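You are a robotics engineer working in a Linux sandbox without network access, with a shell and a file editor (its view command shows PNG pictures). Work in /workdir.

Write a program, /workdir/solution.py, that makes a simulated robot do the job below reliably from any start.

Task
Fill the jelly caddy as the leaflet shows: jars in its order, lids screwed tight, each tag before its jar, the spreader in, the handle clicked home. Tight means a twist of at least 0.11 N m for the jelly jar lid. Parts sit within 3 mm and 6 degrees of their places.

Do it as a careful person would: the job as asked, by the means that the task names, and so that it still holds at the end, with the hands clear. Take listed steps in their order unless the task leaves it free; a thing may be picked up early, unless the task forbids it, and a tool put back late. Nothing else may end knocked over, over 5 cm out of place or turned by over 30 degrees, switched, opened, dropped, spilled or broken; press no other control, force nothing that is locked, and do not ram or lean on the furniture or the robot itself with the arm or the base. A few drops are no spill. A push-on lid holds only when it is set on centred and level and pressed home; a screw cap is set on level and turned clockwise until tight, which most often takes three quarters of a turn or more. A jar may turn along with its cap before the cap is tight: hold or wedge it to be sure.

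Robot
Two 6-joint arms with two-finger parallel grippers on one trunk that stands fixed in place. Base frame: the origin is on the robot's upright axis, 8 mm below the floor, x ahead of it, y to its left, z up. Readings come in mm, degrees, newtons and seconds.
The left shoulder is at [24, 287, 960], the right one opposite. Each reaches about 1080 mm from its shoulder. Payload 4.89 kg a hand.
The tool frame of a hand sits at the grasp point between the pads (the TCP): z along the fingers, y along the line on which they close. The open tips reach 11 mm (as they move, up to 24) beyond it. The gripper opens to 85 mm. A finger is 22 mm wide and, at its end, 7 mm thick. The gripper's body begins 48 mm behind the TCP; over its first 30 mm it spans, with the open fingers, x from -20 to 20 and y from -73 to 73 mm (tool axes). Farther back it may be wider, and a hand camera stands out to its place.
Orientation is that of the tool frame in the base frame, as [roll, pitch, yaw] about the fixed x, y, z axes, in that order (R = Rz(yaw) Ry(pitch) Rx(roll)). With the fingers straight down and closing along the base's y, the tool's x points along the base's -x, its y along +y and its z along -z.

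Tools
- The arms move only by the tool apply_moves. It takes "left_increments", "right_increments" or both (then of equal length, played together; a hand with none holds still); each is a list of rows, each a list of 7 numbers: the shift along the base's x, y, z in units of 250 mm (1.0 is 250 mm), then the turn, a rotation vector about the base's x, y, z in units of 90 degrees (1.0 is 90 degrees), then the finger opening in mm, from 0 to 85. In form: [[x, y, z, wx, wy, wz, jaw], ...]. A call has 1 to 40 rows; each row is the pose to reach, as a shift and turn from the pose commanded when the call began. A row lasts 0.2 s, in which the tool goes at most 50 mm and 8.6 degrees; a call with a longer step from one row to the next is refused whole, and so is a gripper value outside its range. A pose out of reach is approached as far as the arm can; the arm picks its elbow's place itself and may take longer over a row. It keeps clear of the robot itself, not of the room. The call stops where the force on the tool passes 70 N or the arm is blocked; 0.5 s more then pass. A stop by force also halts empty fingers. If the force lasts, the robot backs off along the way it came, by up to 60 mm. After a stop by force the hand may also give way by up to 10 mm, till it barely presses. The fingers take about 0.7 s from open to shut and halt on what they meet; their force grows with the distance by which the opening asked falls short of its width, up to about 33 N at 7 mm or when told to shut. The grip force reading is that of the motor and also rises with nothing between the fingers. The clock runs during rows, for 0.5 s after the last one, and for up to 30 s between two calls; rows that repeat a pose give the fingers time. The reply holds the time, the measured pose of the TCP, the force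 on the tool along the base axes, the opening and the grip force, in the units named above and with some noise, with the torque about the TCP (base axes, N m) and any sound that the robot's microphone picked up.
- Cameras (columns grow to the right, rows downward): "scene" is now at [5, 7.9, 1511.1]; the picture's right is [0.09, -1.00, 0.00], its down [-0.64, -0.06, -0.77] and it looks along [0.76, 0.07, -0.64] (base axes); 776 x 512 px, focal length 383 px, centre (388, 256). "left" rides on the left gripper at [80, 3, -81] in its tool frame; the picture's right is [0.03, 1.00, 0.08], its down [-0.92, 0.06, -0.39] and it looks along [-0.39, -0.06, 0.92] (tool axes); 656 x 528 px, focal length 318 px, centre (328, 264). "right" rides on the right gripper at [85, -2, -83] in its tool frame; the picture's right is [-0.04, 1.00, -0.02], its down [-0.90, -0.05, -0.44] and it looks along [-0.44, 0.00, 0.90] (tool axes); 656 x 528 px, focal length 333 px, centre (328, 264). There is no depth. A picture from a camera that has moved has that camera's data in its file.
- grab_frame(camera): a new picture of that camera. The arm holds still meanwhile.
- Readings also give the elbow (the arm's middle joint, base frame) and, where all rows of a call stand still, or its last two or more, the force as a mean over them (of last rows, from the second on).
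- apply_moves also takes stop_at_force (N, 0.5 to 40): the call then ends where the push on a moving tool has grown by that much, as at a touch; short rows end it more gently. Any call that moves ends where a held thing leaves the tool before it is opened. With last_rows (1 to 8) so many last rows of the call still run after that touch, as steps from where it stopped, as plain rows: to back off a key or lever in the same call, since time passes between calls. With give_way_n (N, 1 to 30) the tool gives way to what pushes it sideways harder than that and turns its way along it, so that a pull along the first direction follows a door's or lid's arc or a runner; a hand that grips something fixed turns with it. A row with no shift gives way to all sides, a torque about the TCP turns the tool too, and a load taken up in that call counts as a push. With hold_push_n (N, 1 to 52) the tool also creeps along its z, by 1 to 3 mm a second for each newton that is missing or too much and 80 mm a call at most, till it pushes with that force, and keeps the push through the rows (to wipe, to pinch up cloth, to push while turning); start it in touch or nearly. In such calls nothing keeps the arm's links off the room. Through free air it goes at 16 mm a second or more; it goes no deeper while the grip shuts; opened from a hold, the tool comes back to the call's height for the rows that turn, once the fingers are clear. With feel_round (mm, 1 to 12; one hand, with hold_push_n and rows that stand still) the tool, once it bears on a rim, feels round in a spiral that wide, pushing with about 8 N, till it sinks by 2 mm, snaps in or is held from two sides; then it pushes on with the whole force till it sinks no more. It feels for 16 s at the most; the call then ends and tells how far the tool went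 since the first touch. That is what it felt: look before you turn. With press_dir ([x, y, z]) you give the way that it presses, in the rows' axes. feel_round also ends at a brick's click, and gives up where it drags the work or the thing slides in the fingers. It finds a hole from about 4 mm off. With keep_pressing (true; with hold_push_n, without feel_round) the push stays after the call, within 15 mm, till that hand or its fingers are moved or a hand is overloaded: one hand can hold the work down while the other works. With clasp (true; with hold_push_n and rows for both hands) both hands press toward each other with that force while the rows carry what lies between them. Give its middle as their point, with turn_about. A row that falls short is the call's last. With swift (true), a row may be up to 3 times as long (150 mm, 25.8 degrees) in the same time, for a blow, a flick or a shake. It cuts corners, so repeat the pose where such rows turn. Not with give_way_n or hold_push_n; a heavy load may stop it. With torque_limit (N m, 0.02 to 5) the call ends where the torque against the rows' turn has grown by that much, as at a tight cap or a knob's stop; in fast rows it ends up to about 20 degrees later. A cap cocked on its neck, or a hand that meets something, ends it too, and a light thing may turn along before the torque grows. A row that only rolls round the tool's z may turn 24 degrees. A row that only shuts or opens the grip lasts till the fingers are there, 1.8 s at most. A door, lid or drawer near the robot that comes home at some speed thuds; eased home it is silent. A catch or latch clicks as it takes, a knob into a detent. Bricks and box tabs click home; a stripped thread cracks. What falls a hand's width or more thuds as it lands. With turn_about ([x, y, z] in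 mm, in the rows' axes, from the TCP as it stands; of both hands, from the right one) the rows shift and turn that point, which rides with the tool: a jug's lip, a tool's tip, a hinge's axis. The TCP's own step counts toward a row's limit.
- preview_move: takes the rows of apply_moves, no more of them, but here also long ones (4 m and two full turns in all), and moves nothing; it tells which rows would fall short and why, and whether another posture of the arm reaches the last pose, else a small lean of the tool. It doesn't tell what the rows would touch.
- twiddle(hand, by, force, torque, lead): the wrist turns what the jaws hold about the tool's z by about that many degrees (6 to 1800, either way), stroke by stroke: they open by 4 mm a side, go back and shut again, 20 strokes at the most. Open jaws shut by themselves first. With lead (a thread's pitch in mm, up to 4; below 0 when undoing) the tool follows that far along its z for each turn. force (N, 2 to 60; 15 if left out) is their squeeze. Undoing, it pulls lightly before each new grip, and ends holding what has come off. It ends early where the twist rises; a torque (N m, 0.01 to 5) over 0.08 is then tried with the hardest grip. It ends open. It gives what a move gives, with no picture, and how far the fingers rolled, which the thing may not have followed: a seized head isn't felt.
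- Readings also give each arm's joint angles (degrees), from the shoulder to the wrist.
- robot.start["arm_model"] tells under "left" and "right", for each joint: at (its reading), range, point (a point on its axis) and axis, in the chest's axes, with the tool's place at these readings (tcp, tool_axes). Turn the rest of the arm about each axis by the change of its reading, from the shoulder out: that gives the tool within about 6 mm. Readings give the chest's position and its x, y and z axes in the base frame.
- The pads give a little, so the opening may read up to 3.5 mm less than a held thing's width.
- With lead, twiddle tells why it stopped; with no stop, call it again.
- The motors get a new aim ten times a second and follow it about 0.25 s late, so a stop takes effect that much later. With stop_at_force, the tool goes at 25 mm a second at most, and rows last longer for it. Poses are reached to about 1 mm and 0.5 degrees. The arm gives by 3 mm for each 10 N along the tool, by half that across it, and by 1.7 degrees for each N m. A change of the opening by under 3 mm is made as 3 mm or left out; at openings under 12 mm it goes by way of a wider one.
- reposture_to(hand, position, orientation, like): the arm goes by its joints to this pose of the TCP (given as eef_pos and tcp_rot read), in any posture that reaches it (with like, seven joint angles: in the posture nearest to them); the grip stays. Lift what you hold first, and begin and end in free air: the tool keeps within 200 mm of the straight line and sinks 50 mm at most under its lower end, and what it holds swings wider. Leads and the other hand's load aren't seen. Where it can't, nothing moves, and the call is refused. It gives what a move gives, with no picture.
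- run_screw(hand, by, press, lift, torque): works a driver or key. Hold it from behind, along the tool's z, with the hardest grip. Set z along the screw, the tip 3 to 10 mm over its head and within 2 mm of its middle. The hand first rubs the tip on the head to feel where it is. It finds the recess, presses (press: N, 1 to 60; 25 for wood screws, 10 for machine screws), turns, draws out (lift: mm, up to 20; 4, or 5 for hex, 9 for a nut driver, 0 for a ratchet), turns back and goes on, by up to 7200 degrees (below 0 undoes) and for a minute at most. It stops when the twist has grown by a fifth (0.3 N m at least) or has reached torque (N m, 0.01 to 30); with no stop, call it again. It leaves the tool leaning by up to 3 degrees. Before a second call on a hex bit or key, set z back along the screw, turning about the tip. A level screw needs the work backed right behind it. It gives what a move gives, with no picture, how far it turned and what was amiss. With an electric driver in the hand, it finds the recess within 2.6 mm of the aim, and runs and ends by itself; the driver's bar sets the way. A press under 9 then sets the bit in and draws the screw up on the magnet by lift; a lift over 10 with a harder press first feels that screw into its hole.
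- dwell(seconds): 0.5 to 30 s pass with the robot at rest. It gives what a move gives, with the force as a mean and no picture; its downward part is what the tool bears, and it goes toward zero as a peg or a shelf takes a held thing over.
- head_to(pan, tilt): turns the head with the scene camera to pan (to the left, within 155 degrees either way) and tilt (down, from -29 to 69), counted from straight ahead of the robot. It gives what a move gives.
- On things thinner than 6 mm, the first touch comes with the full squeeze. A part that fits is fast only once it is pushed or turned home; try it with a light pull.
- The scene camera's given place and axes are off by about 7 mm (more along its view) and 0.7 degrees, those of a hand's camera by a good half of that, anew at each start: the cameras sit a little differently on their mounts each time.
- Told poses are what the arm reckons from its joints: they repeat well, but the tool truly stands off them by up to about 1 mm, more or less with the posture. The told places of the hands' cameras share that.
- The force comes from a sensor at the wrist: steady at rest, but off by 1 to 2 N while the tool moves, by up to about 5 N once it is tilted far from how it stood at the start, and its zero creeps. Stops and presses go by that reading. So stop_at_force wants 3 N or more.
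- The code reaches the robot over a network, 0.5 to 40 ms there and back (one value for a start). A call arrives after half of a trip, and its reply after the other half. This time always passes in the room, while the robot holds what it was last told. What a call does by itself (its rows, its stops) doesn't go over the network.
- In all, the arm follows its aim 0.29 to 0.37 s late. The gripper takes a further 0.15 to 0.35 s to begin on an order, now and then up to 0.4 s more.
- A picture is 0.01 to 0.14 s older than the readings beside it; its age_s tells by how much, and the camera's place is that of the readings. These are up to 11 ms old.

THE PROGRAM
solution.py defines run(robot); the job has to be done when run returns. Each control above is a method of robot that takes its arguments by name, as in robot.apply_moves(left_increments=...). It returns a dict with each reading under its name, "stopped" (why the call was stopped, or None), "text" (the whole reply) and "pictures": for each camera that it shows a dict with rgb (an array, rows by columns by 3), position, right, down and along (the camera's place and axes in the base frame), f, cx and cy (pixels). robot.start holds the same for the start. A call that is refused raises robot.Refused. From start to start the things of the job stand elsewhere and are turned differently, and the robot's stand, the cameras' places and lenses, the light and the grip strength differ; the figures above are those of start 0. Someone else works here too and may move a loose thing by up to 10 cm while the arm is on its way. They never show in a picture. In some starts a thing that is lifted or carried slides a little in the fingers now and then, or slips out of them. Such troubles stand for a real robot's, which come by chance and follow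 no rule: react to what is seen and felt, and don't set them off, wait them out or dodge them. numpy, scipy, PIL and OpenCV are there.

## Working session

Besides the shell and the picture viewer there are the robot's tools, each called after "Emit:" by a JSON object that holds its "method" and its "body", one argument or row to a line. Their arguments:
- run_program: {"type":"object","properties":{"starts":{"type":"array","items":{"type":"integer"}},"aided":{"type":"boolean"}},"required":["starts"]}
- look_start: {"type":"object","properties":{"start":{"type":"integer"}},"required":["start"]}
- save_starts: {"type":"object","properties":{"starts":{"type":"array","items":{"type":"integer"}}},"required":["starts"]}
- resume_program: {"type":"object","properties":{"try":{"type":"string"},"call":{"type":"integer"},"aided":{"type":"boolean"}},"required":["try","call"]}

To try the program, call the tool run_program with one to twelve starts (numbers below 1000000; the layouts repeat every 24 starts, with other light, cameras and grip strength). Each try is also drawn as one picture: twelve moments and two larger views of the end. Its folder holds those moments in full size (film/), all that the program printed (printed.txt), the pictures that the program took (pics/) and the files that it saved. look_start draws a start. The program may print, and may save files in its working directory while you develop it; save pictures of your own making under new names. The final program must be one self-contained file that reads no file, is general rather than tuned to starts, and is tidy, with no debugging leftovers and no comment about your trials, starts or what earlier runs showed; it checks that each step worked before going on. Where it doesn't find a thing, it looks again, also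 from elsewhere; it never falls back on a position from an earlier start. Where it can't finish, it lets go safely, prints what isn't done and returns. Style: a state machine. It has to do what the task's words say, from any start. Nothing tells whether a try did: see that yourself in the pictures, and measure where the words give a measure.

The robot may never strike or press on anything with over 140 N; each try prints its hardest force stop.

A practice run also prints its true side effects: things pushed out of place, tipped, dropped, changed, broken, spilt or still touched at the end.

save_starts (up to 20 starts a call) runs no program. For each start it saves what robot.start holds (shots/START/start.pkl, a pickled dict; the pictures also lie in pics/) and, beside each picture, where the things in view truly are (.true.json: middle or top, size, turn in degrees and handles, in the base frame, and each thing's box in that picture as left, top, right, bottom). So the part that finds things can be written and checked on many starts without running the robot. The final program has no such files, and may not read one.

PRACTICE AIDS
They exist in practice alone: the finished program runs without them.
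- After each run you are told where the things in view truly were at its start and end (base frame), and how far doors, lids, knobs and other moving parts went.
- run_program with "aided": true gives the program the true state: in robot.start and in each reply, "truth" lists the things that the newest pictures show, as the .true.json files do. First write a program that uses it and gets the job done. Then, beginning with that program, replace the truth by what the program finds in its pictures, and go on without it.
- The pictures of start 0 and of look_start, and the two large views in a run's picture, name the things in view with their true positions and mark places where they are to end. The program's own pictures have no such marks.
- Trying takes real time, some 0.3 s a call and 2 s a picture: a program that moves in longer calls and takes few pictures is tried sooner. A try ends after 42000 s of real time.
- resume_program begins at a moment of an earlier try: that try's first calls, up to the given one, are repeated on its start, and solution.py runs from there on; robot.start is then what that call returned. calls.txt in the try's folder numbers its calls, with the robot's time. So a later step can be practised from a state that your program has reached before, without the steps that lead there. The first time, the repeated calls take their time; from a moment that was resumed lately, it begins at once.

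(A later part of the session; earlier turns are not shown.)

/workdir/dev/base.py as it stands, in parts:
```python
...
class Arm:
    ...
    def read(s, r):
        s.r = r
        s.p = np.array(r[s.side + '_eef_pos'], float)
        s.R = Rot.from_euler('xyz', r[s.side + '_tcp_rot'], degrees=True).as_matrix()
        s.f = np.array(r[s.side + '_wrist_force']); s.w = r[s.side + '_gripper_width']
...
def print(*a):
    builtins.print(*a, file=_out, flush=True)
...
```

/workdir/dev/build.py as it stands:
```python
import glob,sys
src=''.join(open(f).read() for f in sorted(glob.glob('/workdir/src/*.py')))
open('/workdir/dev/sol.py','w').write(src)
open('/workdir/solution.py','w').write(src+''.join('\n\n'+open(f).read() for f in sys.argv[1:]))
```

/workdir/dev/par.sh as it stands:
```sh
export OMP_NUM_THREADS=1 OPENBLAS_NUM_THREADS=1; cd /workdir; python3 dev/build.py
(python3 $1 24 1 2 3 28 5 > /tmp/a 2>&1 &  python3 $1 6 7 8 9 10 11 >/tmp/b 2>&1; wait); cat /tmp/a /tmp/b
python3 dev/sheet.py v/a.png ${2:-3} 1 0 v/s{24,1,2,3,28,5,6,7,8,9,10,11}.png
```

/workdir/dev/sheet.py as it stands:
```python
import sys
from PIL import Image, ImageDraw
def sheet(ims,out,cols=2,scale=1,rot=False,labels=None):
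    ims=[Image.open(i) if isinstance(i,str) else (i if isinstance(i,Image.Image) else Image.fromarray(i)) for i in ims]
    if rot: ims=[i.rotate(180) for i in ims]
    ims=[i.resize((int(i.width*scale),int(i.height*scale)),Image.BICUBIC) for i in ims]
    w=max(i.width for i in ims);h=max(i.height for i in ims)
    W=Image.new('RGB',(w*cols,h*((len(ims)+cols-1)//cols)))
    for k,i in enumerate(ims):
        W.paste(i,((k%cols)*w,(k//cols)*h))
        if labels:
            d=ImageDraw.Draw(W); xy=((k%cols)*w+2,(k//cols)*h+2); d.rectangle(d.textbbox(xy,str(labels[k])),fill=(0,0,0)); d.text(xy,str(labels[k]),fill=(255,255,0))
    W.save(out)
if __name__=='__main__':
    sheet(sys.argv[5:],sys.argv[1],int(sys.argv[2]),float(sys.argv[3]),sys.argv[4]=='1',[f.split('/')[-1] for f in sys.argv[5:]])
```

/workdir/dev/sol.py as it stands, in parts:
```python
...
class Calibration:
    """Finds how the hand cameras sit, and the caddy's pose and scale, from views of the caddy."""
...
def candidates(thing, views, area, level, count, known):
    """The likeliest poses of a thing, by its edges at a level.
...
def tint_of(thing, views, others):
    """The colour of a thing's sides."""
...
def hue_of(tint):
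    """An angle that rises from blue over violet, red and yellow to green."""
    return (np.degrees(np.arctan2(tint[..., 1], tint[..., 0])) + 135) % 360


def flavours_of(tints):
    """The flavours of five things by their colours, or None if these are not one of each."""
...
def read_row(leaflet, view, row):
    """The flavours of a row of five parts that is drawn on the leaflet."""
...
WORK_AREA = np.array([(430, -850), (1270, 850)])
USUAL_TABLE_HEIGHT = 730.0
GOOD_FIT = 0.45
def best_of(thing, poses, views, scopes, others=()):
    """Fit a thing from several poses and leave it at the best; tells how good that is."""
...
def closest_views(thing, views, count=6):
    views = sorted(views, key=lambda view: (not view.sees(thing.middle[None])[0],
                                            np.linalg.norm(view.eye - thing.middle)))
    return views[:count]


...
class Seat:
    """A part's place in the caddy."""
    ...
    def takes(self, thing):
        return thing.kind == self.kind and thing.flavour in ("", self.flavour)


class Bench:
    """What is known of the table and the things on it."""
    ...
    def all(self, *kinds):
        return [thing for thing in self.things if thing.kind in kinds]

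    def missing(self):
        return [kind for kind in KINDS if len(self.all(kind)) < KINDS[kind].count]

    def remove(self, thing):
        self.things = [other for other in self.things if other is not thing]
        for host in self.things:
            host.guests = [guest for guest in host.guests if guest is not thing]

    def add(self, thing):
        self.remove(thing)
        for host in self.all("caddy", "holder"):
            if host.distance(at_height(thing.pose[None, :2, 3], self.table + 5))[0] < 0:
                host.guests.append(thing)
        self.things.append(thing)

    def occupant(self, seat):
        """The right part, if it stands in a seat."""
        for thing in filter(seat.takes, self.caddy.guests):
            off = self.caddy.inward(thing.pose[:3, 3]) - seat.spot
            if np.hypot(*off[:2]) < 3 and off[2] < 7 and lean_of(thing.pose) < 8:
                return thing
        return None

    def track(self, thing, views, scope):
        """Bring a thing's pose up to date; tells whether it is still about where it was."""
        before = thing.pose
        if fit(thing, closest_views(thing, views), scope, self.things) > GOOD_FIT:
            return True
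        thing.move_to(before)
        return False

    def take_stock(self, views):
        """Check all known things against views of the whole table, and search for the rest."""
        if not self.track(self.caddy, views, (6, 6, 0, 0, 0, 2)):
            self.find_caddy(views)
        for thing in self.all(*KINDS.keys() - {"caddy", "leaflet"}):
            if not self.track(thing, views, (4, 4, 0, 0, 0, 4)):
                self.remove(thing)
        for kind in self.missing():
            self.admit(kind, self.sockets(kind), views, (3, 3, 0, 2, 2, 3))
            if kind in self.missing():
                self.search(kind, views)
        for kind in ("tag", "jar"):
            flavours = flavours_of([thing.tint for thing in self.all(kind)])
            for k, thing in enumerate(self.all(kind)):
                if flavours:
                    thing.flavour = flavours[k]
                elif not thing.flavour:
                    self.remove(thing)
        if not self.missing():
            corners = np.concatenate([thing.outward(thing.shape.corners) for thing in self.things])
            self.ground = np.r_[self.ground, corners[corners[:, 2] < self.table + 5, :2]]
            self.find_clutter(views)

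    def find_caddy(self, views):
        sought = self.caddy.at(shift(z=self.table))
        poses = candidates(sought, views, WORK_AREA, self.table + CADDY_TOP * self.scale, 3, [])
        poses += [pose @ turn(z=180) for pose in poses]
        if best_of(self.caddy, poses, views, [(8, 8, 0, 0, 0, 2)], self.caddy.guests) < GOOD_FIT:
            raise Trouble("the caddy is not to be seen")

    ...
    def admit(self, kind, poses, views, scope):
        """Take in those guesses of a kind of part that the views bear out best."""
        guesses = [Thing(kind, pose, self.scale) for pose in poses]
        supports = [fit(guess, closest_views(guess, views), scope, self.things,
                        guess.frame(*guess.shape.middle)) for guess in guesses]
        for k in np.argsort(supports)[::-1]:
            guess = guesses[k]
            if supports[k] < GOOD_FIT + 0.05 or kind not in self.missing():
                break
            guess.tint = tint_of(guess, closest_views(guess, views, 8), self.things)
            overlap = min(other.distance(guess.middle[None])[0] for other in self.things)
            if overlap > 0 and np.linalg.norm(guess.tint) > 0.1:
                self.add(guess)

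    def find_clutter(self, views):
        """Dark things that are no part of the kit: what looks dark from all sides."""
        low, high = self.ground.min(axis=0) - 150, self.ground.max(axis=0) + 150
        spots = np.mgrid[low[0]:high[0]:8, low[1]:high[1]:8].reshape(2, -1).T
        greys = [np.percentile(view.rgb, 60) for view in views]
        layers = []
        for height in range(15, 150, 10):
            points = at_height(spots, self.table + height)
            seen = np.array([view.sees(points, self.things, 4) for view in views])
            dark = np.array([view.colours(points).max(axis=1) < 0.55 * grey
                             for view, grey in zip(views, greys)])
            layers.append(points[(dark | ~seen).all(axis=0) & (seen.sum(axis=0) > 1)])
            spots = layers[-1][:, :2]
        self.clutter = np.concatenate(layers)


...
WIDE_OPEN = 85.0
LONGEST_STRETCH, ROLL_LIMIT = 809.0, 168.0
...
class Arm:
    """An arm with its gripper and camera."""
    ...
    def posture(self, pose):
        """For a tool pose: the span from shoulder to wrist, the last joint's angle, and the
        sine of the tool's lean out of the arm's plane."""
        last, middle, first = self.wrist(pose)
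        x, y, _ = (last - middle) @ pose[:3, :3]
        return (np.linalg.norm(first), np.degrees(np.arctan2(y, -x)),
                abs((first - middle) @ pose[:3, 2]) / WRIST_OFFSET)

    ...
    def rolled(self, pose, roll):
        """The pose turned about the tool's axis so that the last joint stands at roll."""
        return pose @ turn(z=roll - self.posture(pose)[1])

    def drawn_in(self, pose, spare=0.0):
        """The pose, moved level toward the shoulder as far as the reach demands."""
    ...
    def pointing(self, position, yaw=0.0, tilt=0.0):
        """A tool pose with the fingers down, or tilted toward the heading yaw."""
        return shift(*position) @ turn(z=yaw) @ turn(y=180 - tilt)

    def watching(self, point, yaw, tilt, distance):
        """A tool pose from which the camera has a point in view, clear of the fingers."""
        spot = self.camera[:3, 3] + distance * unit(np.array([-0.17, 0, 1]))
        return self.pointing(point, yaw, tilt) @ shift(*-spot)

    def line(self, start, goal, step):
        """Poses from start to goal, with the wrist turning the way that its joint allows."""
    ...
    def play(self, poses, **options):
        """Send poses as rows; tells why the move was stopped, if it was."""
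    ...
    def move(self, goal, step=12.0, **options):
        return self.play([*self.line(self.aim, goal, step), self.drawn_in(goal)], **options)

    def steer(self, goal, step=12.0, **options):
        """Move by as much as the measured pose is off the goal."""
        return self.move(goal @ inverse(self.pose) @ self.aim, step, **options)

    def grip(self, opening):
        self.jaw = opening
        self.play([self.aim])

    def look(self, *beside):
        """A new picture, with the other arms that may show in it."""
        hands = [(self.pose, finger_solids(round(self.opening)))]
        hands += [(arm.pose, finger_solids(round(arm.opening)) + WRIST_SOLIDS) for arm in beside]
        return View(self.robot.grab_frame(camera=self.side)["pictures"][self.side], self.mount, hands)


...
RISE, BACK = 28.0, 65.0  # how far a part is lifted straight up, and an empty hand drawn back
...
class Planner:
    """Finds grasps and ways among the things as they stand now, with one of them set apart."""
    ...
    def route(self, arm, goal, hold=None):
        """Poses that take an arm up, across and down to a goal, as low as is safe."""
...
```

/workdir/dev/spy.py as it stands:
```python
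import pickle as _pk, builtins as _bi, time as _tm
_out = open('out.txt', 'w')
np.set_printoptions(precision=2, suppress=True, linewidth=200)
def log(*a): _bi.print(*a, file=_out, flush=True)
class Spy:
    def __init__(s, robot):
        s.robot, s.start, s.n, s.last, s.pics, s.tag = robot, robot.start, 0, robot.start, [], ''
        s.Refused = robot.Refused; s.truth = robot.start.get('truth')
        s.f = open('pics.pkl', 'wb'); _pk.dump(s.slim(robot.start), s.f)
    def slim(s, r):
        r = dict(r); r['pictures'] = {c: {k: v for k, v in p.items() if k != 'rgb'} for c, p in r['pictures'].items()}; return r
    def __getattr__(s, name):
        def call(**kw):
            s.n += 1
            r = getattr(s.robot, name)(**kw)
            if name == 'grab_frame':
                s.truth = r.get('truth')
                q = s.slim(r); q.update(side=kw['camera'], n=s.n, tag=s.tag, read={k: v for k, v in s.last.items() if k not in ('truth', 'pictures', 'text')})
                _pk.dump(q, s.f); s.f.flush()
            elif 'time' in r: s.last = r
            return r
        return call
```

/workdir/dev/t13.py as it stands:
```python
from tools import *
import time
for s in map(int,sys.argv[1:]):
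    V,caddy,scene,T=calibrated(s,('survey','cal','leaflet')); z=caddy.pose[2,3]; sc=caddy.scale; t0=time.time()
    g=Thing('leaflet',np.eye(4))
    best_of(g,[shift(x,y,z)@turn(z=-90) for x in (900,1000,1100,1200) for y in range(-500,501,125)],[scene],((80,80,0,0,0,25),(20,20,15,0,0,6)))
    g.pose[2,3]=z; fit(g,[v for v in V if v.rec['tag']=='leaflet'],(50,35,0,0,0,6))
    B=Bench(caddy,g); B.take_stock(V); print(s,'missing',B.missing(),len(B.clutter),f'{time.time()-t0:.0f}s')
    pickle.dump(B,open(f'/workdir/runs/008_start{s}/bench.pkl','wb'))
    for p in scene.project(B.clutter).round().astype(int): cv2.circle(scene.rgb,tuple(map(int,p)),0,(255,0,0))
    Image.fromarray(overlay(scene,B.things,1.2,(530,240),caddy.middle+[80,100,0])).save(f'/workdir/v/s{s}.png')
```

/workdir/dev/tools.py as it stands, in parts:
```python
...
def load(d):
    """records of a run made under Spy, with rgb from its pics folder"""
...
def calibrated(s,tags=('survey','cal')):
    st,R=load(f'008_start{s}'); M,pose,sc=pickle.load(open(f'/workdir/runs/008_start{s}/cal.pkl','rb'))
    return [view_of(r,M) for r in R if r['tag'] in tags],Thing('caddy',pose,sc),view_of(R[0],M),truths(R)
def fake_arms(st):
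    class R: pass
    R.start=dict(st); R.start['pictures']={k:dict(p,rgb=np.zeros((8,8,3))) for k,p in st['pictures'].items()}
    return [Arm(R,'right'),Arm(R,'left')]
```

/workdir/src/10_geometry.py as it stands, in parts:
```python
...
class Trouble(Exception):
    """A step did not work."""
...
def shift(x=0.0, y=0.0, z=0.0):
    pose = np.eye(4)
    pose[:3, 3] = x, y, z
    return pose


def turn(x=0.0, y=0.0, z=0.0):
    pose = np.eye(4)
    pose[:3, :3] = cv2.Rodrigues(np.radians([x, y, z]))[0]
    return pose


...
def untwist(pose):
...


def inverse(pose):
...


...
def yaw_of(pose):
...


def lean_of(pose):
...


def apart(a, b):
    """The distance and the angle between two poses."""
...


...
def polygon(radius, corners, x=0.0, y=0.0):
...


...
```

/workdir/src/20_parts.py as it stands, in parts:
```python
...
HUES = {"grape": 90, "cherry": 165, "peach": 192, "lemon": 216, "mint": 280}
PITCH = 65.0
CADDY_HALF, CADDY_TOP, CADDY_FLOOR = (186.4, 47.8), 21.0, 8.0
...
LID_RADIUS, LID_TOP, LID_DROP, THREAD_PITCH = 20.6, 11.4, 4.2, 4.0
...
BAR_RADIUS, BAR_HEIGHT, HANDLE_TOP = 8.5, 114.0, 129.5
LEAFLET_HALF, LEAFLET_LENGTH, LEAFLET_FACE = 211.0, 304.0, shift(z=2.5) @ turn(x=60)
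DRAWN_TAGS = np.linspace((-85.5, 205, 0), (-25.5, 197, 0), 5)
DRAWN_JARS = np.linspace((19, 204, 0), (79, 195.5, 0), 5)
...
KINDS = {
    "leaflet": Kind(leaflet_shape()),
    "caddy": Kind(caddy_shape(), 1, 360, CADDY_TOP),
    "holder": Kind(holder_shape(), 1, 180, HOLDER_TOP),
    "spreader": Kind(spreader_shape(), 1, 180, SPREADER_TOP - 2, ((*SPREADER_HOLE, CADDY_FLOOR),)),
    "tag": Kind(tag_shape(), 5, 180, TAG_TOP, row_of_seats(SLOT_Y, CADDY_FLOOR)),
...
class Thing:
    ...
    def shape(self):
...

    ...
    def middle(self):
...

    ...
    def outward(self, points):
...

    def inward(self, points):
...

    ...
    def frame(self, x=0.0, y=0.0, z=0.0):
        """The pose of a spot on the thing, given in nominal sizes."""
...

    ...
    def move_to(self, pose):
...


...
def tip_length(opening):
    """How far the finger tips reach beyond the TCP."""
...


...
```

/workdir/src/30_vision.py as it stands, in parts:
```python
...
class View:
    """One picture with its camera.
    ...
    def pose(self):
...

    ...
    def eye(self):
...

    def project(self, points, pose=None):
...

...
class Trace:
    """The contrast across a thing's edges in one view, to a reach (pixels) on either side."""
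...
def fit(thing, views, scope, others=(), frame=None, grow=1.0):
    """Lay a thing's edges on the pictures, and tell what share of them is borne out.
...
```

View /workdir/v/a.png

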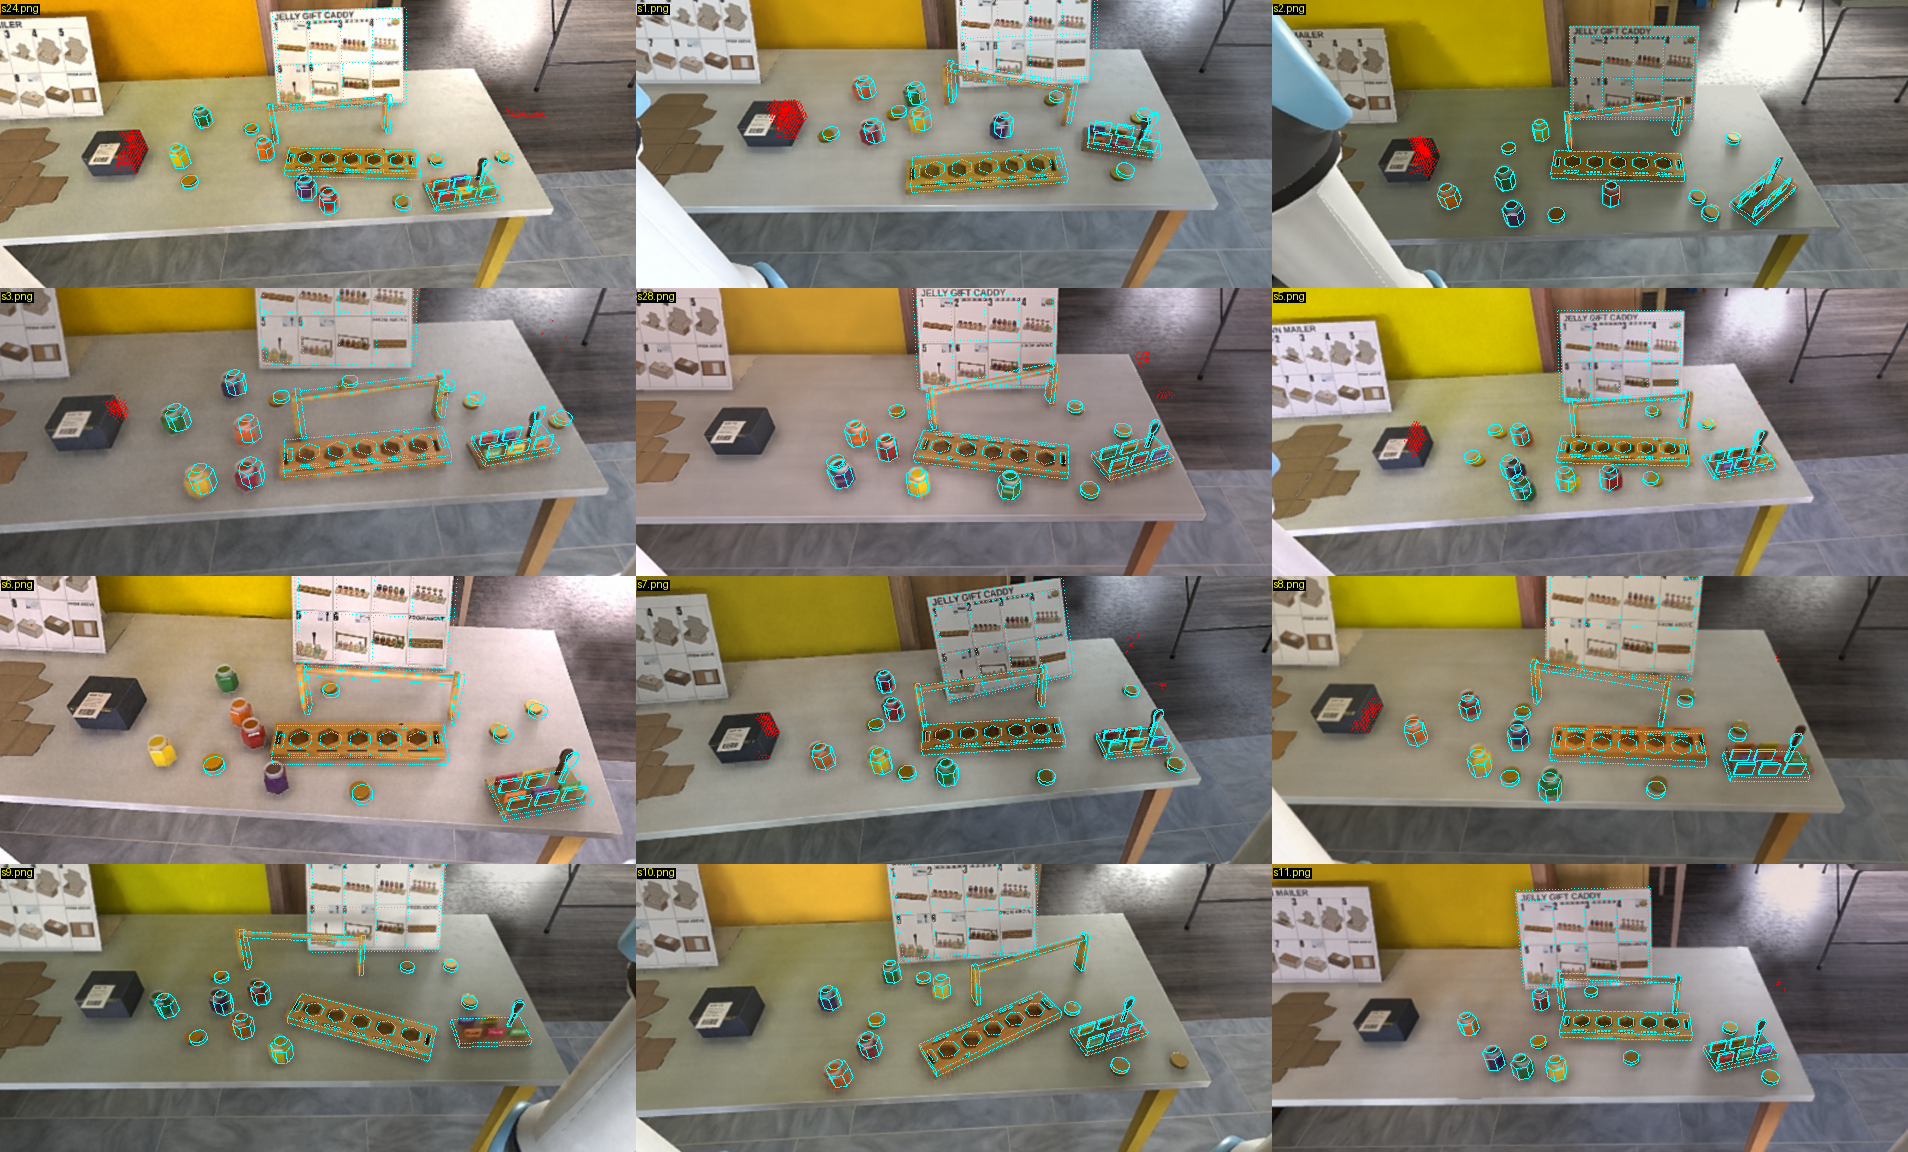

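```bash
cd /workdir && cat > dev/t14.py <<'E'
from tools import *
f0=sol.fit; t0=sol.tint_of
def f1(t,*a,**k):
    r=f0(t,*a,**k)
    if t.kind==kind and r>.3: print('  ',t.kind,t.pose[:3,3].round(),round(r,2))
    return r
def t1(t,*a):
    r=t0(t,*a)
    if t.kind==kind: print('    tint',t.pose[:3,3].round(),hue_of(r).round(),np.linalg.norm(r).round(2))
    return r
sol.fit=f1; sol.tint_of=t1
for s,kind in ((6,'jar'),(9,'tag'),(10,'lid')):
    V,caddy,scene,T=calibrated(s,('survey','cal','leaflet')); B=pickle.load(open(f'/workdir/runs/008_start{s}/bench.pkl','rb'))
    print(s); B=Bench(caddy,B.leaflet); B.take_stock(V)
E
python3 dev/t14.py
```

```text
6
   jar [782. 281. 716.] 0.5
   jar [714. 243. 716.] 0.7
   jar [585. 178. 716.] 0.66
   jar [910. 340. 716.] 0.67
   jar [669. 439. 716.] 0.64
    tint [714. 243. 716.] 173.0 0.72
    tint [910. 340. 716.] 288.0 0.39
    tint [585. 178. 716.] 94.0 0.23
    tint [669. 439. 716.] 220.0 1.09
9
   tag [ 591. -592.  725.] 0.37
   tag [ 602. -533.  725.] 0.67
   tag [ 609. -475.  725.] 0.74
   tag [ 550. -585.  725.] 0.73
   tag [ 558. -527.  725.] 0.69
   tag [ 565. -468.  725.] 0.68
    tint [ 609. -475.  725.] 76.0 0.36
    tint [ 550. -585.  725.] 233.0 0.36
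    tint [ 558. -527.  725.] 154.0 0.73
    tint [ 565. -468.  725.] 192.0 0.7
    tint [ 602. -533.  725.] 212.0 0.68
10
   lid [716. 272. 721.] 0.78
   lid [ 742. -243.  721.] 0.78
   lid [876. 164. 721.] 0.77
   lid [ 554. -323.  721.] 0.79
   lid [ 571. -469.  721.] 0.77
    tint [ 554. -323.  721.] 209.0 0.54
    tint [ 742. -243.  721.] 211.0 0.58
    tint [716. 272. 721.] 212.0 0.65
    tint [876. 164. 721.] 211.0 0.58
    tint [ 571. -469.  721.] 135.0 0.0
```

```bash
cd /workdir && cat > dev/ed.py <<'E'
def sub(p,a,b):
    import glob
    p=glob.glob('/workdir/src/'+p+'*')[0] if len(p)==2 else p
    s=open(p).read(); assert a in s,(p,a); open(p,'w').write(s.replace(a,b))
def between(p,a,b,new):
    import glob
    p=glob.glob('/workdir/src/'+p+'*')[0] if len(p)==2 else p
    s=open(p).read(); i=s.index(a); j=s.index(b,i+1) if b else len(s); open(p,'w').write(s[:i]+new+s[j:])
E
PYTHONPATH=dev python3 - <<'E'
from ed import *
between('45','        supports = [fit(guess','    def find_clutter','''
        def support(guess):
            return fit(guess, closest_views(guess, views), scope, self.things,
                       guess.frame(*guess.shape.middle))

        for guess in sorted(guesses, key=support, reverse=True):
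            if (kind in self.missing() and support(guess) > GOOD_FIT
                    and all(other.distance(guess.middle[None])[0] > 0 for other in self.things)):
                self.add(guess)

''')
between('45','        for kind in ("tag", "jar"):','        if not self.missing():','''        for kind in ("tag", "jar"):
            self.tell_flavours(self.all(kind), views)
''')
sub('45','    def find_caddy(self','''    def tell_flavours(self, parts, views):
        new = [part for part in parts if not part.flavour]
        for part in new:
            part.tint = tint_of(part, closest_views(part, views, 8), self.things)
        for part, flavour in zip(parts, flavours_of([part.tint for part in parts]) or ()):
            part.flavour = flavour
        for part in new:
            if not part.flavour:
                self.remove(part)

    def find_caddy(self''')
E
cat > src/70_job.py <<'E'


# ---------------------------------------------------------------- the job

STEPS = ("tag", "jar", "lid", "spreader", "handle")
TIGHT_TORQUE = 0.2
MOST_TROUBLES = 14
# Sideways offsets with which a part is offered to its seat, one after the other.
OFFERS = np.r_[[(0, 0), (0, 0)], polygon(0.9, 6), polygon(1.8, 10)]


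class State(Enum):
    FIND_CADDY = auto()
    CALIBRATE = auto()
    READ_LEAFLET = auto()
    SURVEY = auto()
    CHOOSE = auto()
    APPROACH = auto()
    GRASP = auto()
    CARRY = auto()
    SET_DOWN = auto()
    ALIGN = auto()
    INSERT = auto()
    SCREW = auto()
    LET_GO = auto()
    PRESS = auto()
    RECOVER = auto()
    FINISH = auto()


class Job:
    """The state machine. Each state has a method of its name that returns the next state."""

    def __init__(self, robot):
        self.robot = robot
        self.arms = [Arm(robot, "right"), Arm(robot, "left")]
        self.caddy, self.leaflet = Thing("caddy", np.eye(4)), Thing("leaflet", np.eye(4))
        self.bench = None
        self.seats = []
        self.seat = None  # the seat that is being filled
        self.move = None  # the pick and place that is under way
        self.hold = None  # the held part's pose in the tool frame
        self.offers = 0
        self.troubles = 0
        self.surveyed = False  # whether nothing was touched since the last survey

    def run(self):
        state = State.FIND_CADDY
        while state:
            try:
                state = getattr(self, state.name.lower())()
            except (Trouble, self.robot.Refused) as trouble:
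                print(f"{state.name}: {trouble}")
                self.troubles += 1
                state = {State.FINISH: None, State.RECOVER: State.FINISH}.get(state, State.RECOVER)

    # ------------------------------------------------------------ moving about

    def other(self, arm):
        return self.arms[arm is self.arms[0]]

    def travel(self, arm, goal):
        """Take an arm to a goal, with the other one out of its way."""
        self.park(self.other(arm))
        self.go(arm, goal)

    def go(self, arm, goal):
        goal = arm.drawn_in(goal, 1)
        if self.hold is not None and arm is self.move.arm:
            poses = Planner(self.bench, self.move.thing).route(arm, goal, self.hold)
        else:
            poses = Planner(self.bench).route(arm, goal) if self.bench else arm.line(arm.aim, goal, 35)
        stopped = arm.play(poses)
        if stopped or apart(arm.pose, goal)[0] > 10:
            raise Trouble(f"the {arm.side} arm did not arrive: {stopped or 'it fell short'}")

    def park(self, arm):
        rest = arm.pointing((430, 700 * arm.sign, 1080))
        if apart(arm.pose, rest)[0] > 10:
            self.go(arm, rest)
        arm.jaw = WIDE_OPEN

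    def look_from(self, arm, pose):
        self.travel(arm, pose)
        return arm.look()

    def jitter(self):
        """A shift that makes each new look after a trouble one from elsewhere."""
        dice = np.random.default_rng(self.troubles)
        return dice.uniform((-50, -50, 0), (20, 50, 30)) * (self.troubles > 0)

    # ------------------------------------------------------------ getting to know the table

    def find_caddy(self):
        self.bench = None
        for arm in self.arms:
            self.park(arm)
            arm.mount[:] = np.eye(4)
        self.robot.head_to(pan=float(self.jitter()[1] / 3), tilt=40.0)
        views = [View(self.robot.grab_frame(camera="scene")["pictures"]["scene"], np.eye(4))]
        height = USUAL_TABLE_HEIGHT + self.jitter()[1] / 2
        self.caddy = Thing("caddy", shift(z=height))
        poses = candidates(self.caddy, views, WORK_AREA, height + CADDY_TOP, 4, [])
        if best_of(self.caddy, poses, views, [(15, 15, 15, 0, 0, 3)]) < GOOD_FIT:
            raise Trouble("the caddy is not to be seen")
        poses = [shift(x, y, height) @ turn(z=-90)
                 for x, y in product(range(900, 1201, 100), range(-500, 501, 100))]
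        if best_of(self.leaflet, poses, views, [(80, 80, 0, 0, 0, 25), (20, 20, 15, 0, 0, 6)]) < GOOD_FIT:
            raise Trouble("the leaflet is not to be seen")
        return State.CALIBRATE

    def calibrate(self):
        top, views = self.caddy.outward((0, 0, CADDY_TOP)), []
        top[2] = USUAL_TABLE_HEIGHT + CADDY_TOP
        for arm in self.arms:
            over = arm.drawn_in(arm.pointing(top + (0, 50 * arm.sign, 175)), 5)
            for pose in (arm.rolled(over, 0), arm.rolled(over, -125), arm.rolled(over, 125),
                         arm.pointing(top + (-40, 170 * arm.sign, 180), -75 * arm.sign, 28),
                         arm.pointing(top + (-130, 0, 170), 0, 30),
                         arm.pointing(top + (-60, 60 * arm.sign, 175), 0, -20)):
                views.append(self.look_from(arm, pose))
        poses = [self.caddy.frame(PITCH * k) @ turn(z=yaw) for k, yaw in product((-1, 0, 1), (0, 180))]
        best_of(self.caddy, poses, views[:1], [(30, 30, 35, 0, 0, 4)])
        if min(Calibration(self.caddy, [arm.mount for arm in self.arms]).run(views)) < GOOD_FIT:
            raise Trouble("the views of the caddy do not agree")
        self.bench = Bench(self.caddy, self.leaflet)
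        return State.READ_LEAFLET

    def read_leaflet(self):
        leaflet, readings = self.leaflet, []
        leaflet.pose[2, 3] = self.bench.table
        for arm, distance in zip(self.arms, (380, 300)):
            point = leaflet.outward(carry(LEAFLET_FACE, (0, 170, 0))) + self.jitter() / 2
            view = self.look_from(arm, arm.watching(point, yaw_of(leaflet.pose) + 90, 45, distance))
            if best_of(leaflet, [leaflet.pose], [view], [(50, 35, 0, 0, 0, 6), (10, 10, 0, 0, 0, 2)]) > GOOD_FIT:
                readings += [read_row(leaflet, view, row) for row in (DRAWN_TAGS, DRAWN_JARS)]
        order = max(filter(None, readings), key=readings.count, default=None)
        if not order or readings.count(order) < 2:
            raise Trouble("the leaflet could not be read")
        print("The leaflet shows:", ", ".join(order))
        self.seats = [Seat(kind, spot, order[k] if KINDS[kind].count > 1 else "",
                           fastened=kind not in ("lid", "handle"))
                      for kind in STEPS for k, spot in enumerate(KINDS[kind].seats)]
        return State.SURVEY

    def survey(self):
        views = []
        for arm in sorted(self.arms, key=lambda arm: -arm.pose[0, 3]):
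            if arm.jaw < WIDE_OPEN:
                self.park(arm)
            for x, y, tilt in ((520, 130, -5), (740, 130, -10), (800, 130, 20),
                               (820, 450, 20), (740, 450, -10), (520, 450, -5)):
                spot = np.array([x, y * arm.sign, self.bench.table + 270]) + self.jitter()
                views.append(self.look_from(arm, arm.pointing(spot, 0, tilt)))
        self.bench.take_stock(views)
        if self.bench.missing():
            raise Trouble("not all found: " + ", ".join(self.bench.missing()))
        self.surveyed = True
        return State.CHOOSE

    # ------------------------------------------------------------ picking and placing

    def undone(self):
        return [seat for seat in self.seats if not (seat.fastened and self.bench.occupant(seat))]

    def choose(self):
        bench, undone = self.bench, self.undone()
        if not undone:
            return State.FINISH if self.surveyed else State.SURVEY
        self.surveyed, self.offers = False, 0
        seats = [seat for seat in undone if seat.kind == undone[0].kind]
        seated = [bench.occupant(seat) for seat in self.seats]
        if seats[0].kind == "handle" and bench.occupant(seats[0]):
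            self.seat = seats[0]
            return State.PRESS
        pairs = [(seat, bench.occupant(seat)) for seat in seats if bench.occupant(seat)]
        pairs += sorted(((seat, thing) for seat, thing in product(seats, bench.things)
                         if seat.takes(thing) and thing not in seated),
                        key=lambda pair: np.linalg.norm(bench.caddy.outward(pair[0].spot) - pair[1].middle))
        for plan, (seat, thing) in product((Planner.move_to_seat, Planner.move_to_stopover), pairs):
            self.seat, self.move = seat, plan(Planner(bench, thing), self.arms, seat)
            if self.move:
                return State.APPROACH
        raise Trouble(f"no grasp brings {seats[0]} to its seat")

    def approach(self):
        arm, thing, grasp = self.move.arm, self.move.thing, self.move.grasp
        arm.jaw = max(arm.jaw, grasp.opening) if arm.jaw < grasp.opening else grasp.opening
        view = self.look_from(arm, thing.pose @ grasp.pose @ shift(z=-BACK))
        scope = {"lid": (5, 5, 0, 0, 0, 0), "handle": (3, 3, 0, 0, 0, 0.5)}
        if not self.bench.track(thing, [view], scope.get(thing.kind, (4, 4, 0, 0, 0, 3))):
            raise Trouble(f"{thing} is no longer where it was")
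        return State.GRASP

    def grasp(self):
        arm, thing, grasp = self.move.arm, self.move.thing, self.move.grasp
        goal = thing.pose @ grasp.pose
        if arm.move(goal @ shift(z=-5), 4, stop_at_force=7) or arm.steer(goal, 2, stop_at_force=7):
            raise Trouble(f"the hand met something on its way to {thing}")
        arm.grip(0)
        if not -4 < arm.opening - grasp.width < 3:
            raise Trouble(f"the fingers missed {thing}")
        self.hold = inverse(arm.pose) @ thing.pose
        self.hold[1, 3] = inverse(grasp.pose)[1, 3]
        seated = thing is self.bench.occupant(self.seat)
        self.bench.remove(thing)
        return State.SCREW if seated else State.CARRY

    def check_hold(self):
        if not -4 < self.move.arm.opening - self.move.grasp.width < 4:
            raise Trouble(f"{self.move.thing} slipped out of the fingers")

    def carry(self):
        arm, seat = self.move.arm, self.move.seat
        raised = shift(z=RISE) @ arm.aim
        if arm.play(arm.line(arm.aim, raised, 5) + arm.line(raised, raised @ shift(z=-BACK), 15)):
            raise Trouble(f"{self.move.thing} could not be lifted: {arm.reply['stopped']}")
        self.check_hold()
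        hover = shift(z=RISE) @ self.move.goal @ inverse(self.hold)
        self.travel(arm, hover @ shift(z=-BACK))
        self.check_hold()
        if arm.move(hover, 5, stop_at_force=7):
            raise Trouble(f"{self.move.thing} was stopped on its way down")
        return State.ALIGN if seat else State.SET_DOWN

    def measure_hold(self, views):
        """See how the part sits in the fingers, as it may have slid in them."""
        arm, thing = self.move.arm, self.move.thing
        self.check_hold()
        thing.pose = arm.pose @ self.hold
        pads = arm.pose @ shift(z=tip_length(arm.opening) - 8)
        spin = 6 if thing.kind == "handle" else 0.7
        if fit(thing, views, (6, 1, 6, spin, 8, 0.7), self.bench.things, pads) < 0.3:
            raise Trouble(f"{thing} does not sit in the fingers as it should")
        self.hold = inverse(arm.pose) @ thing.pose

    def upright_goal(self):
        """The pose at which the held part is to be left; a round one keeps its heading."""
        goal, thing = self.move.goal, self.move.thing
        return goal @ turn(z=yaw_of(inverse(goal) @ thing.pose)) if thing.kind == "lid" else goal

    def set_down(self):
        arm = self.move.arm
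        self.measure_hold([arm.look()])
        goal = self.upright_goal() @ inverse(self.hold)
        if not arm.steer(shift(z=4) @ goal, 4, stop_at_force=5):
            arm.steer(shift(z=-3) @ goal, 0.6, stop_at_force=3)
        return State.LET_GO

    def align(self):
        arm, thing, caddy, bench = self.move.arm, self.move.thing, self.caddy, self.bench
        in_caddy, views = inverse(caddy.pose) @ self.move.goal, [arm.look()]
        thing.pose = arm.pose @ self.hold
        others = [*bench.things, thing]
        if fit(caddy, views, (8, 8, 1, 0, 0, 3), others, grow=2) < GOOD_FIT:
            raise Trouble("the caddy is no longer where it was")
        witness = self.other(arm)
        lookout = Planner(bench, thing).lookout(witness, arm, self.seat)
        if lookout is not None:
            self.go(witness, lookout)
            view, pose = witness.look(arm), caddy.pose
            if fit(caddy, [view], (3, 3, 2, 0, 0, 0.5), others, grow=2) > GOOD_FIT:
                view.told = pose @ inverse(caddy.pose) @ view.told
                views.append(view)
            caddy.move_to(pose)
        self.move.goal = caddy.pose @ in_caddy
        self.measure_hold(views)
        caddy.move_to(shift(z=bench.table - caddy.pose[2, 3]) @ caddy.pose)
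        return State.INSERT

    def insert(self):
        arm, thing, depth = self.move.arm, self.move.thing, KINDS[self.seat.kind].depth
        goal = shift(*OFFERS[self.offers]) @ self.upright_goal() @ inverse(self.hold)
        for height, step in ((depth + 8, 4), (depth + 5, 2), (depth + 2.5, 2), (-4, 1)):
            if arm.steer(shift(z=height) @ goal, step, stop_at_force=5):
                break
        self.check_hold()
        if arm.pose[2, 3] - goal[2, 3] < 3:
            return State.SCREW if thing.kind == "lid" else State.LET_GO
        self.offers += 1
        arm.move(shift(z=goal[2, 3] + depth + 11 - arm.aim[2, 3]) @ arm.aim, 4)
        if self.offers == len(OFFERS):
            raise Trouble(f"{thing} does not go into its seat")
        return State.ALIGN

    def screw(self):
        arm, grasp = self.move.arm, self.move.grasp
        for _ in range(6):
            room = ROLL_LIMIT - arm.posture(arm.aim)[1]
            angles = np.arange(10, room, 10)
            poses = [arm.aim @ shift(z=THREAD_PITCH * angle / 360) @ turn(z=angle) for angle in angles]
            if arm.play(poses, hold_push_n=6, torque_limit=TIGHT_TORQUE):
                self.seat.fastened = True
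                return State.LET_GO
            arm.grip(grasp.release)
            arm.move(arm.rolled(arm.aim, -ROLL_LIMIT))
            arm.grip(0)
        raise Trouble(f"{self.seat} does not get tight")

    def let_go(self):
        arm, thing = self.move.arm, self.move.thing
        thing.pose, self.hold = arm.pose @ self.hold, None
        arm.grip(self.move.grasp.release)
        self.bench.add(thing)
        arm.move(arm.aim @ shift(z=-BACK))
        if not self.bench.track(thing, [arm.look()], (2, 2, 2, 0.5, 0.5, 1)):
            raise Trouble(f"{thing} did not stay where it was put")
        return State.CHOOSE

    def press(self):
        handle = self.bench.occupant(self.seat)
        bar = handle.outward((0, 0, BAR_HEIGHT + BAR_RADIUS))
        options = [(arm, arm.pointing(bar, yaw_of(handle.pose) + yaw) @ shift(z=-tip_length(0)))
                   for arm, yaw in product(self.arms, (90, -90))]
        arm, touch = min(options, key=lambda o: o[0].posture(o[1])[0] + abs(o[0].posture(o[1])[1]) / 10)
        arm.grip(0)
        self.travel(arm, touch @ shift(z=-20))
        arm.move(touch @ shift(z=5), 2, stop_at_force=6)
        for force in (15, 25, 35, 50):
            arm.play([arm.aim] * 10, hold_push_n=force)
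            if "click" in arm.reply["text"]:
                break
        self.seat.fastened = True
        arm.move(arm.aim @ shift(z=-30))
        return State.CHOOSE

    # ------------------------------------------------------------ troubles and the end

    def recover(self):
        if self.move:
            arm = self.move.arm
            self.hold = None
            arm.grip(min(WIDE_OPEN, max(arm.jaw, arm.opening + 8)))
            arm.move(arm.aim @ shift(z=-BACK))
            self.move = None
        if self.troubles > MOST_TROUBLES:
            return State.FINISH
        return State.SURVEY if self.seats else State.FIND_CADDY

    def finish(self):
        if not self.seats:
            print("Not done: no part is in the caddy.")
        elif self.undone():
            print("Not done:", ", ".join(map(str, self.undone())))
        else:
            print("The caddy is filled.")
        for arm in self.arms:
            self.park(arm)


def run(robot):
    Job(robot).run()
E
bash dev/par.sh dev/t13.py 3
cat > dev/t15.py <<'E'
from tools import *
import time
for s in map(int,sys.argv[1:]):
    st,R=load(f'008_start{s}'); B=pickle.load(open(f'/workdir/runs/008_start{s}/bench.pkl','rb'))
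    J=Job.__new__(Job); J.arms=fake_arms(st); J.bench=B; J.surveyed=True; order=list(HUES)
    J.seats=[Seat(kind, spot, order[k] if KINDS[kind].count > 1 else "",True) for kind in STEPS for k, spot in enumerate(KINDS[kind].seats)]
    t0=time.time(); out=[]
    while J.undone():
        try: J.choose()
        except Trouble as e:
            seat=J.undone()[0]; t=[t for t in B.things if seat.takes(t) and t not in B.caddy.guests][0]; out.append(f'FAIL({t} {t.middle.round()})')
            t.pose=B.caddy.frame(*seat.spot); B.add(t); continue
        m=J.move; out.append(f"{m.thing.kind[0]}{m.arm.side[0].upper()}{180-lean_of(m.grasp.pose):.0f}{'' if m.seat else '*'}:{m.cost:.0f}")
        m.thing.pose=m.goal; B.add(m.thing)
    print(s,' '.join(out),f'{time.time()-t0:.0f}s')
E
bash dev/par.sh dev/t15.py
```

```text
24 missing [] 505 26s
1 missing [] 792 28s
2 missing [] 607 28s
3 missing [] 128 28s
28 missing [] 66 24s
5 missing [] 175 25s
6 missing [] 560 25s
7 missing [] 174 28s
8 missing [] 175 28s
9 missing ['tag'] 0 25s
10 missing [] 6 26s
11 missing [] 10 23s
24 tR50:11 tR0:3 tR0:3 tR0:3 tR10:4 jL0:1 jL0:3 jL10:3 jL0:3 jL20:6 lR0:2 lR0:2 lL0:2 lR0:3 lL10*:4 lL0:2 sR0:3 hL22:3 51s
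1 tR50:10 tR0:3 tR0:3 tR0:3 tR0:3 jL0:2 jL0:3 jL0:2 jL0:3 jL10:3 lR0:2 lL0:2 lL0:3 lR0:2 FAIL(the lid [ 981. -124.  724.]) sR0:3 hL20:3 25s
2 tR0:3 tR0:3 tR10:4 tR0:6 tL10:4 jL0:1 jL0:3 jL0:2 jL10:3 jL0:3 lR0:3 lL0:2 lL0:2 lL0:2 lR20*:4 lL0:2 sR20:4 hL14:2 43s
3 tR0:3 tR0:3 tR0:3 tR0:6 tR0:3 jR0:1 jL0:3 jL30:5 jR10:3 jL20:4 lR0:2 lR0:3 lR0:2 lL30*:5 lL0:2 lR20*:6 lL0:2 sR0:2 hR0:2 56s
28 tR50:10 tR0:3 tR0:3 tR0:3 tR20:5 jL0:2 jL0:3 jL0:2 jL0:3 jL10:2 lR0:2 lL0:3 lR0:2 lL0:2 lR10*:4 lL0:2 sR0:2 hL28:4 51s
5 tR0:3 tR0:3 tR40:10 tR0:3 tR0:3 jL0:1 jL0:3 jR0:2 jL0:3 jR10:3 lR0:2 lR0:3 lL0:3 lL0:2 FAIL(the lid [1017. -131.  736.]) sR0:3 hR20:3 28s
6 tR0:2 tR50:10 tR0:2 tR0:3 tR0:3 jL0:1 jL10:3 jL10:2 jL10:2 jL0:3 lL0:2 lL0:2 lR0:2 lR0:2 FAIL(the lid [894.  79. 722.]) sR0:2 hR0:2 40s
7 tR0:3 tR0:3 tR0:3 tR0:3 tR0:6 jL20:2 jR0:1 jR10:3 jL20:4 jL50*:14 jL0:3 lL0:3 lR0:2 lL0:4 lR0:2 lR10*:4 lR0:2 sR0:3 hR20:3 57s
8 tR0:3 tR0:3 tR20:7 tR0:3 tR10:7 jL0:1 jL0:3 jL10:2 jL0:3 jL0:3 lR0:2 lR0:2 lL0:2 lL0:3 lR20*:5 lL0:2 sR0:3 hL10:2 56s
Traceback (most recent call last):
  File "/workdir/dev/t15.py", line 9, in <module>
    try: J.choose()
         ~~~~~~~~^^
  File "/workdir/dev/sol.py", line 1380, in choose
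    raise Trouble(f"no grasp brings {seats[0]} to its seat")
sol.Trouble: no grasp brings the grape tag to its seat

During handling of the above exception, another exception occurred:

Traceback (most recent call last):
  File "/workdir/dev/t15.py", line 11, in <module>
    seat=J.undone()[0]; t=[t for t in B.things if seat.takes(t) and t not in B.caddy.guests][0]; out.append(f'FAIL({t} {t.middle.round()})')
                          ~~~~~~~~~~~~~~~~~~~~~~~~~~~~~~~~~~~~~~~~~~~~~~~~~~~~~~~~~~~~~~~~~~^^^
IndexError: list index out of range
```

```bash
cd /workdir && cat > dev/watch.py <<'E'
import traceback as _tb
_J = []
def _fit(thing, views, scope, *a, _f=fit, **k):
    before = thing.pose; r = _f(thing, views, scope, *a, **k)
    tag = _J[0].robot.tag
    if tag not in ('survey', 'find_caddy', 'calibrate'):
        log(f'      fit {thing} n={len(views)} {r:.2f}', untwist(inverse(before) @ thing.pose))
        if thing.kind not in ('caddy', 'leaflet') or r < .5:
            ims = []
            for v in views[:3]:
                im = cv2.resize(np.clip(v.rgb, 0, 255).astype(np.uint8), None, fx=2, fy=2, interpolation=cv2.INTER_CUBIC)
                others = [*_J[0].bench.things, thing]
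                for t, c in ((_J[0].caddy, (255, 255, 255)), (thing, (0, 255, 255))):
                    for q in np.round(Trace(t, v, 2, others).pixels * 2).astype(int): im[q[1]:q[1] + 2, q[0]:q[0] + 2] = c
                if thing.shape.radius < 80:
                    c = v.project(thing.middle) * 2; im = cv2.getRectSubPix(im, (480, 400), (float(c[0]), float(c[1])))
                ims.append(im[::-1, ::-1, ::-1])
            h = min(i.shape[0] for i in ims)
            cv2.imwrite(f'f{_J[0].robot.n:04d}_{tag}_{thing.kind}.jpg', np.hstack([i[:h] for i in ims]))
    return r
fit = _fit
def _note(self, reply, _f=Arm.note):
    _f(self, reply)
    if _J:
        extra = [l for l in reply['text'].split('\n') if not l.startswith(('left_', 'right_', 'time', 'chest', 'head', 'truth'))]
        log(f'    {_J[0].robot.n} {self.side[0]}', self.pose[:3, 3].round(1), f'r{self.posture(self.pose)[1]:.0f} w{self.opening}', 'F', self.force, 'T', self.torque.round(2), ' '.join(extra)[:260])
Arm.note = _note
def _wrap(name):
    f = getattr(Job, name)
    def g(self):
        self.robot.tag = name; t0 = _tm.process_time()
        log(f'  {name.upper()} @{self.robot.n} t={self.robot.last["time"]:.0f}')
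        try: r = f(self)
        except Exception as e:
            log('!! TROUBLE', name, self.robot.n, repr(e))
            if not isinstance(e, Trouble): log(_tb.format_exc())
            _pk.dump((self.bench, {a.side: a.mount for a in self.arms}, self.seats), open(f'bench{self.robot.n}.pkl', 'wb')) if False else _dump(self)
            raise
        if name == 'survey':
            _dump(self)
            for t in self.bench.things: log('      ', t, t.pose[:3, 3].round(1), round(yaw_of(t.pose)), round(lean_of(t.pose)))
        if name == 'choose' and r == State.APPROACH:
            m = self.move; log(f'== {self.robot.n} {m.thing} {m.thing.middle.round()} {m.arm.side} tilt {180 - lean_of(m.grasp.pose):.0f} w{m.grasp.width:.0f} cost {m.cost:.1f} ->', m.seat or 'stopover', m.goal[:3, 3].round(), f'{_tm.process_time() - t0:.0f}s')
        if name == 'let_go':
            t = self.move.thing; log('   => in caddy', self.caddy.inward(t.pose[:3, 3]) - self.seat.spot, f'lean {lean_of(t.pose):.1f} offers', self.offers)
        return r
    setattr(Job, name, g)
def _dump(j):
    b = j.bench
    if b: _pk.dump(dict(things=[(t.kind, t.pose, t.scale, t.flavour, t.tint) for t in b.things], clutter=b.clutter, ground=b.ground, table=b.table, mounts={a.side: a.mount for a in j.arms},
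                        seats=[(s.kind, s.spot, s.flavour, s.fastened) for s in j.seats]), open(f'bench{j.robot.n}.pkl', 'wb'))
for _s in State: _wrap(_s.name.lower())
def run(robot):
    j = Job(Spy(robot)); _J.append(j); j.run(); log('END', j.robot.n, 'troubles', j.troubles, f'cpu {_tm.process_time():.0f}')
E
python3 dev/build.py dev/spy.py dev/watch.py
```

```text
(no output)
```

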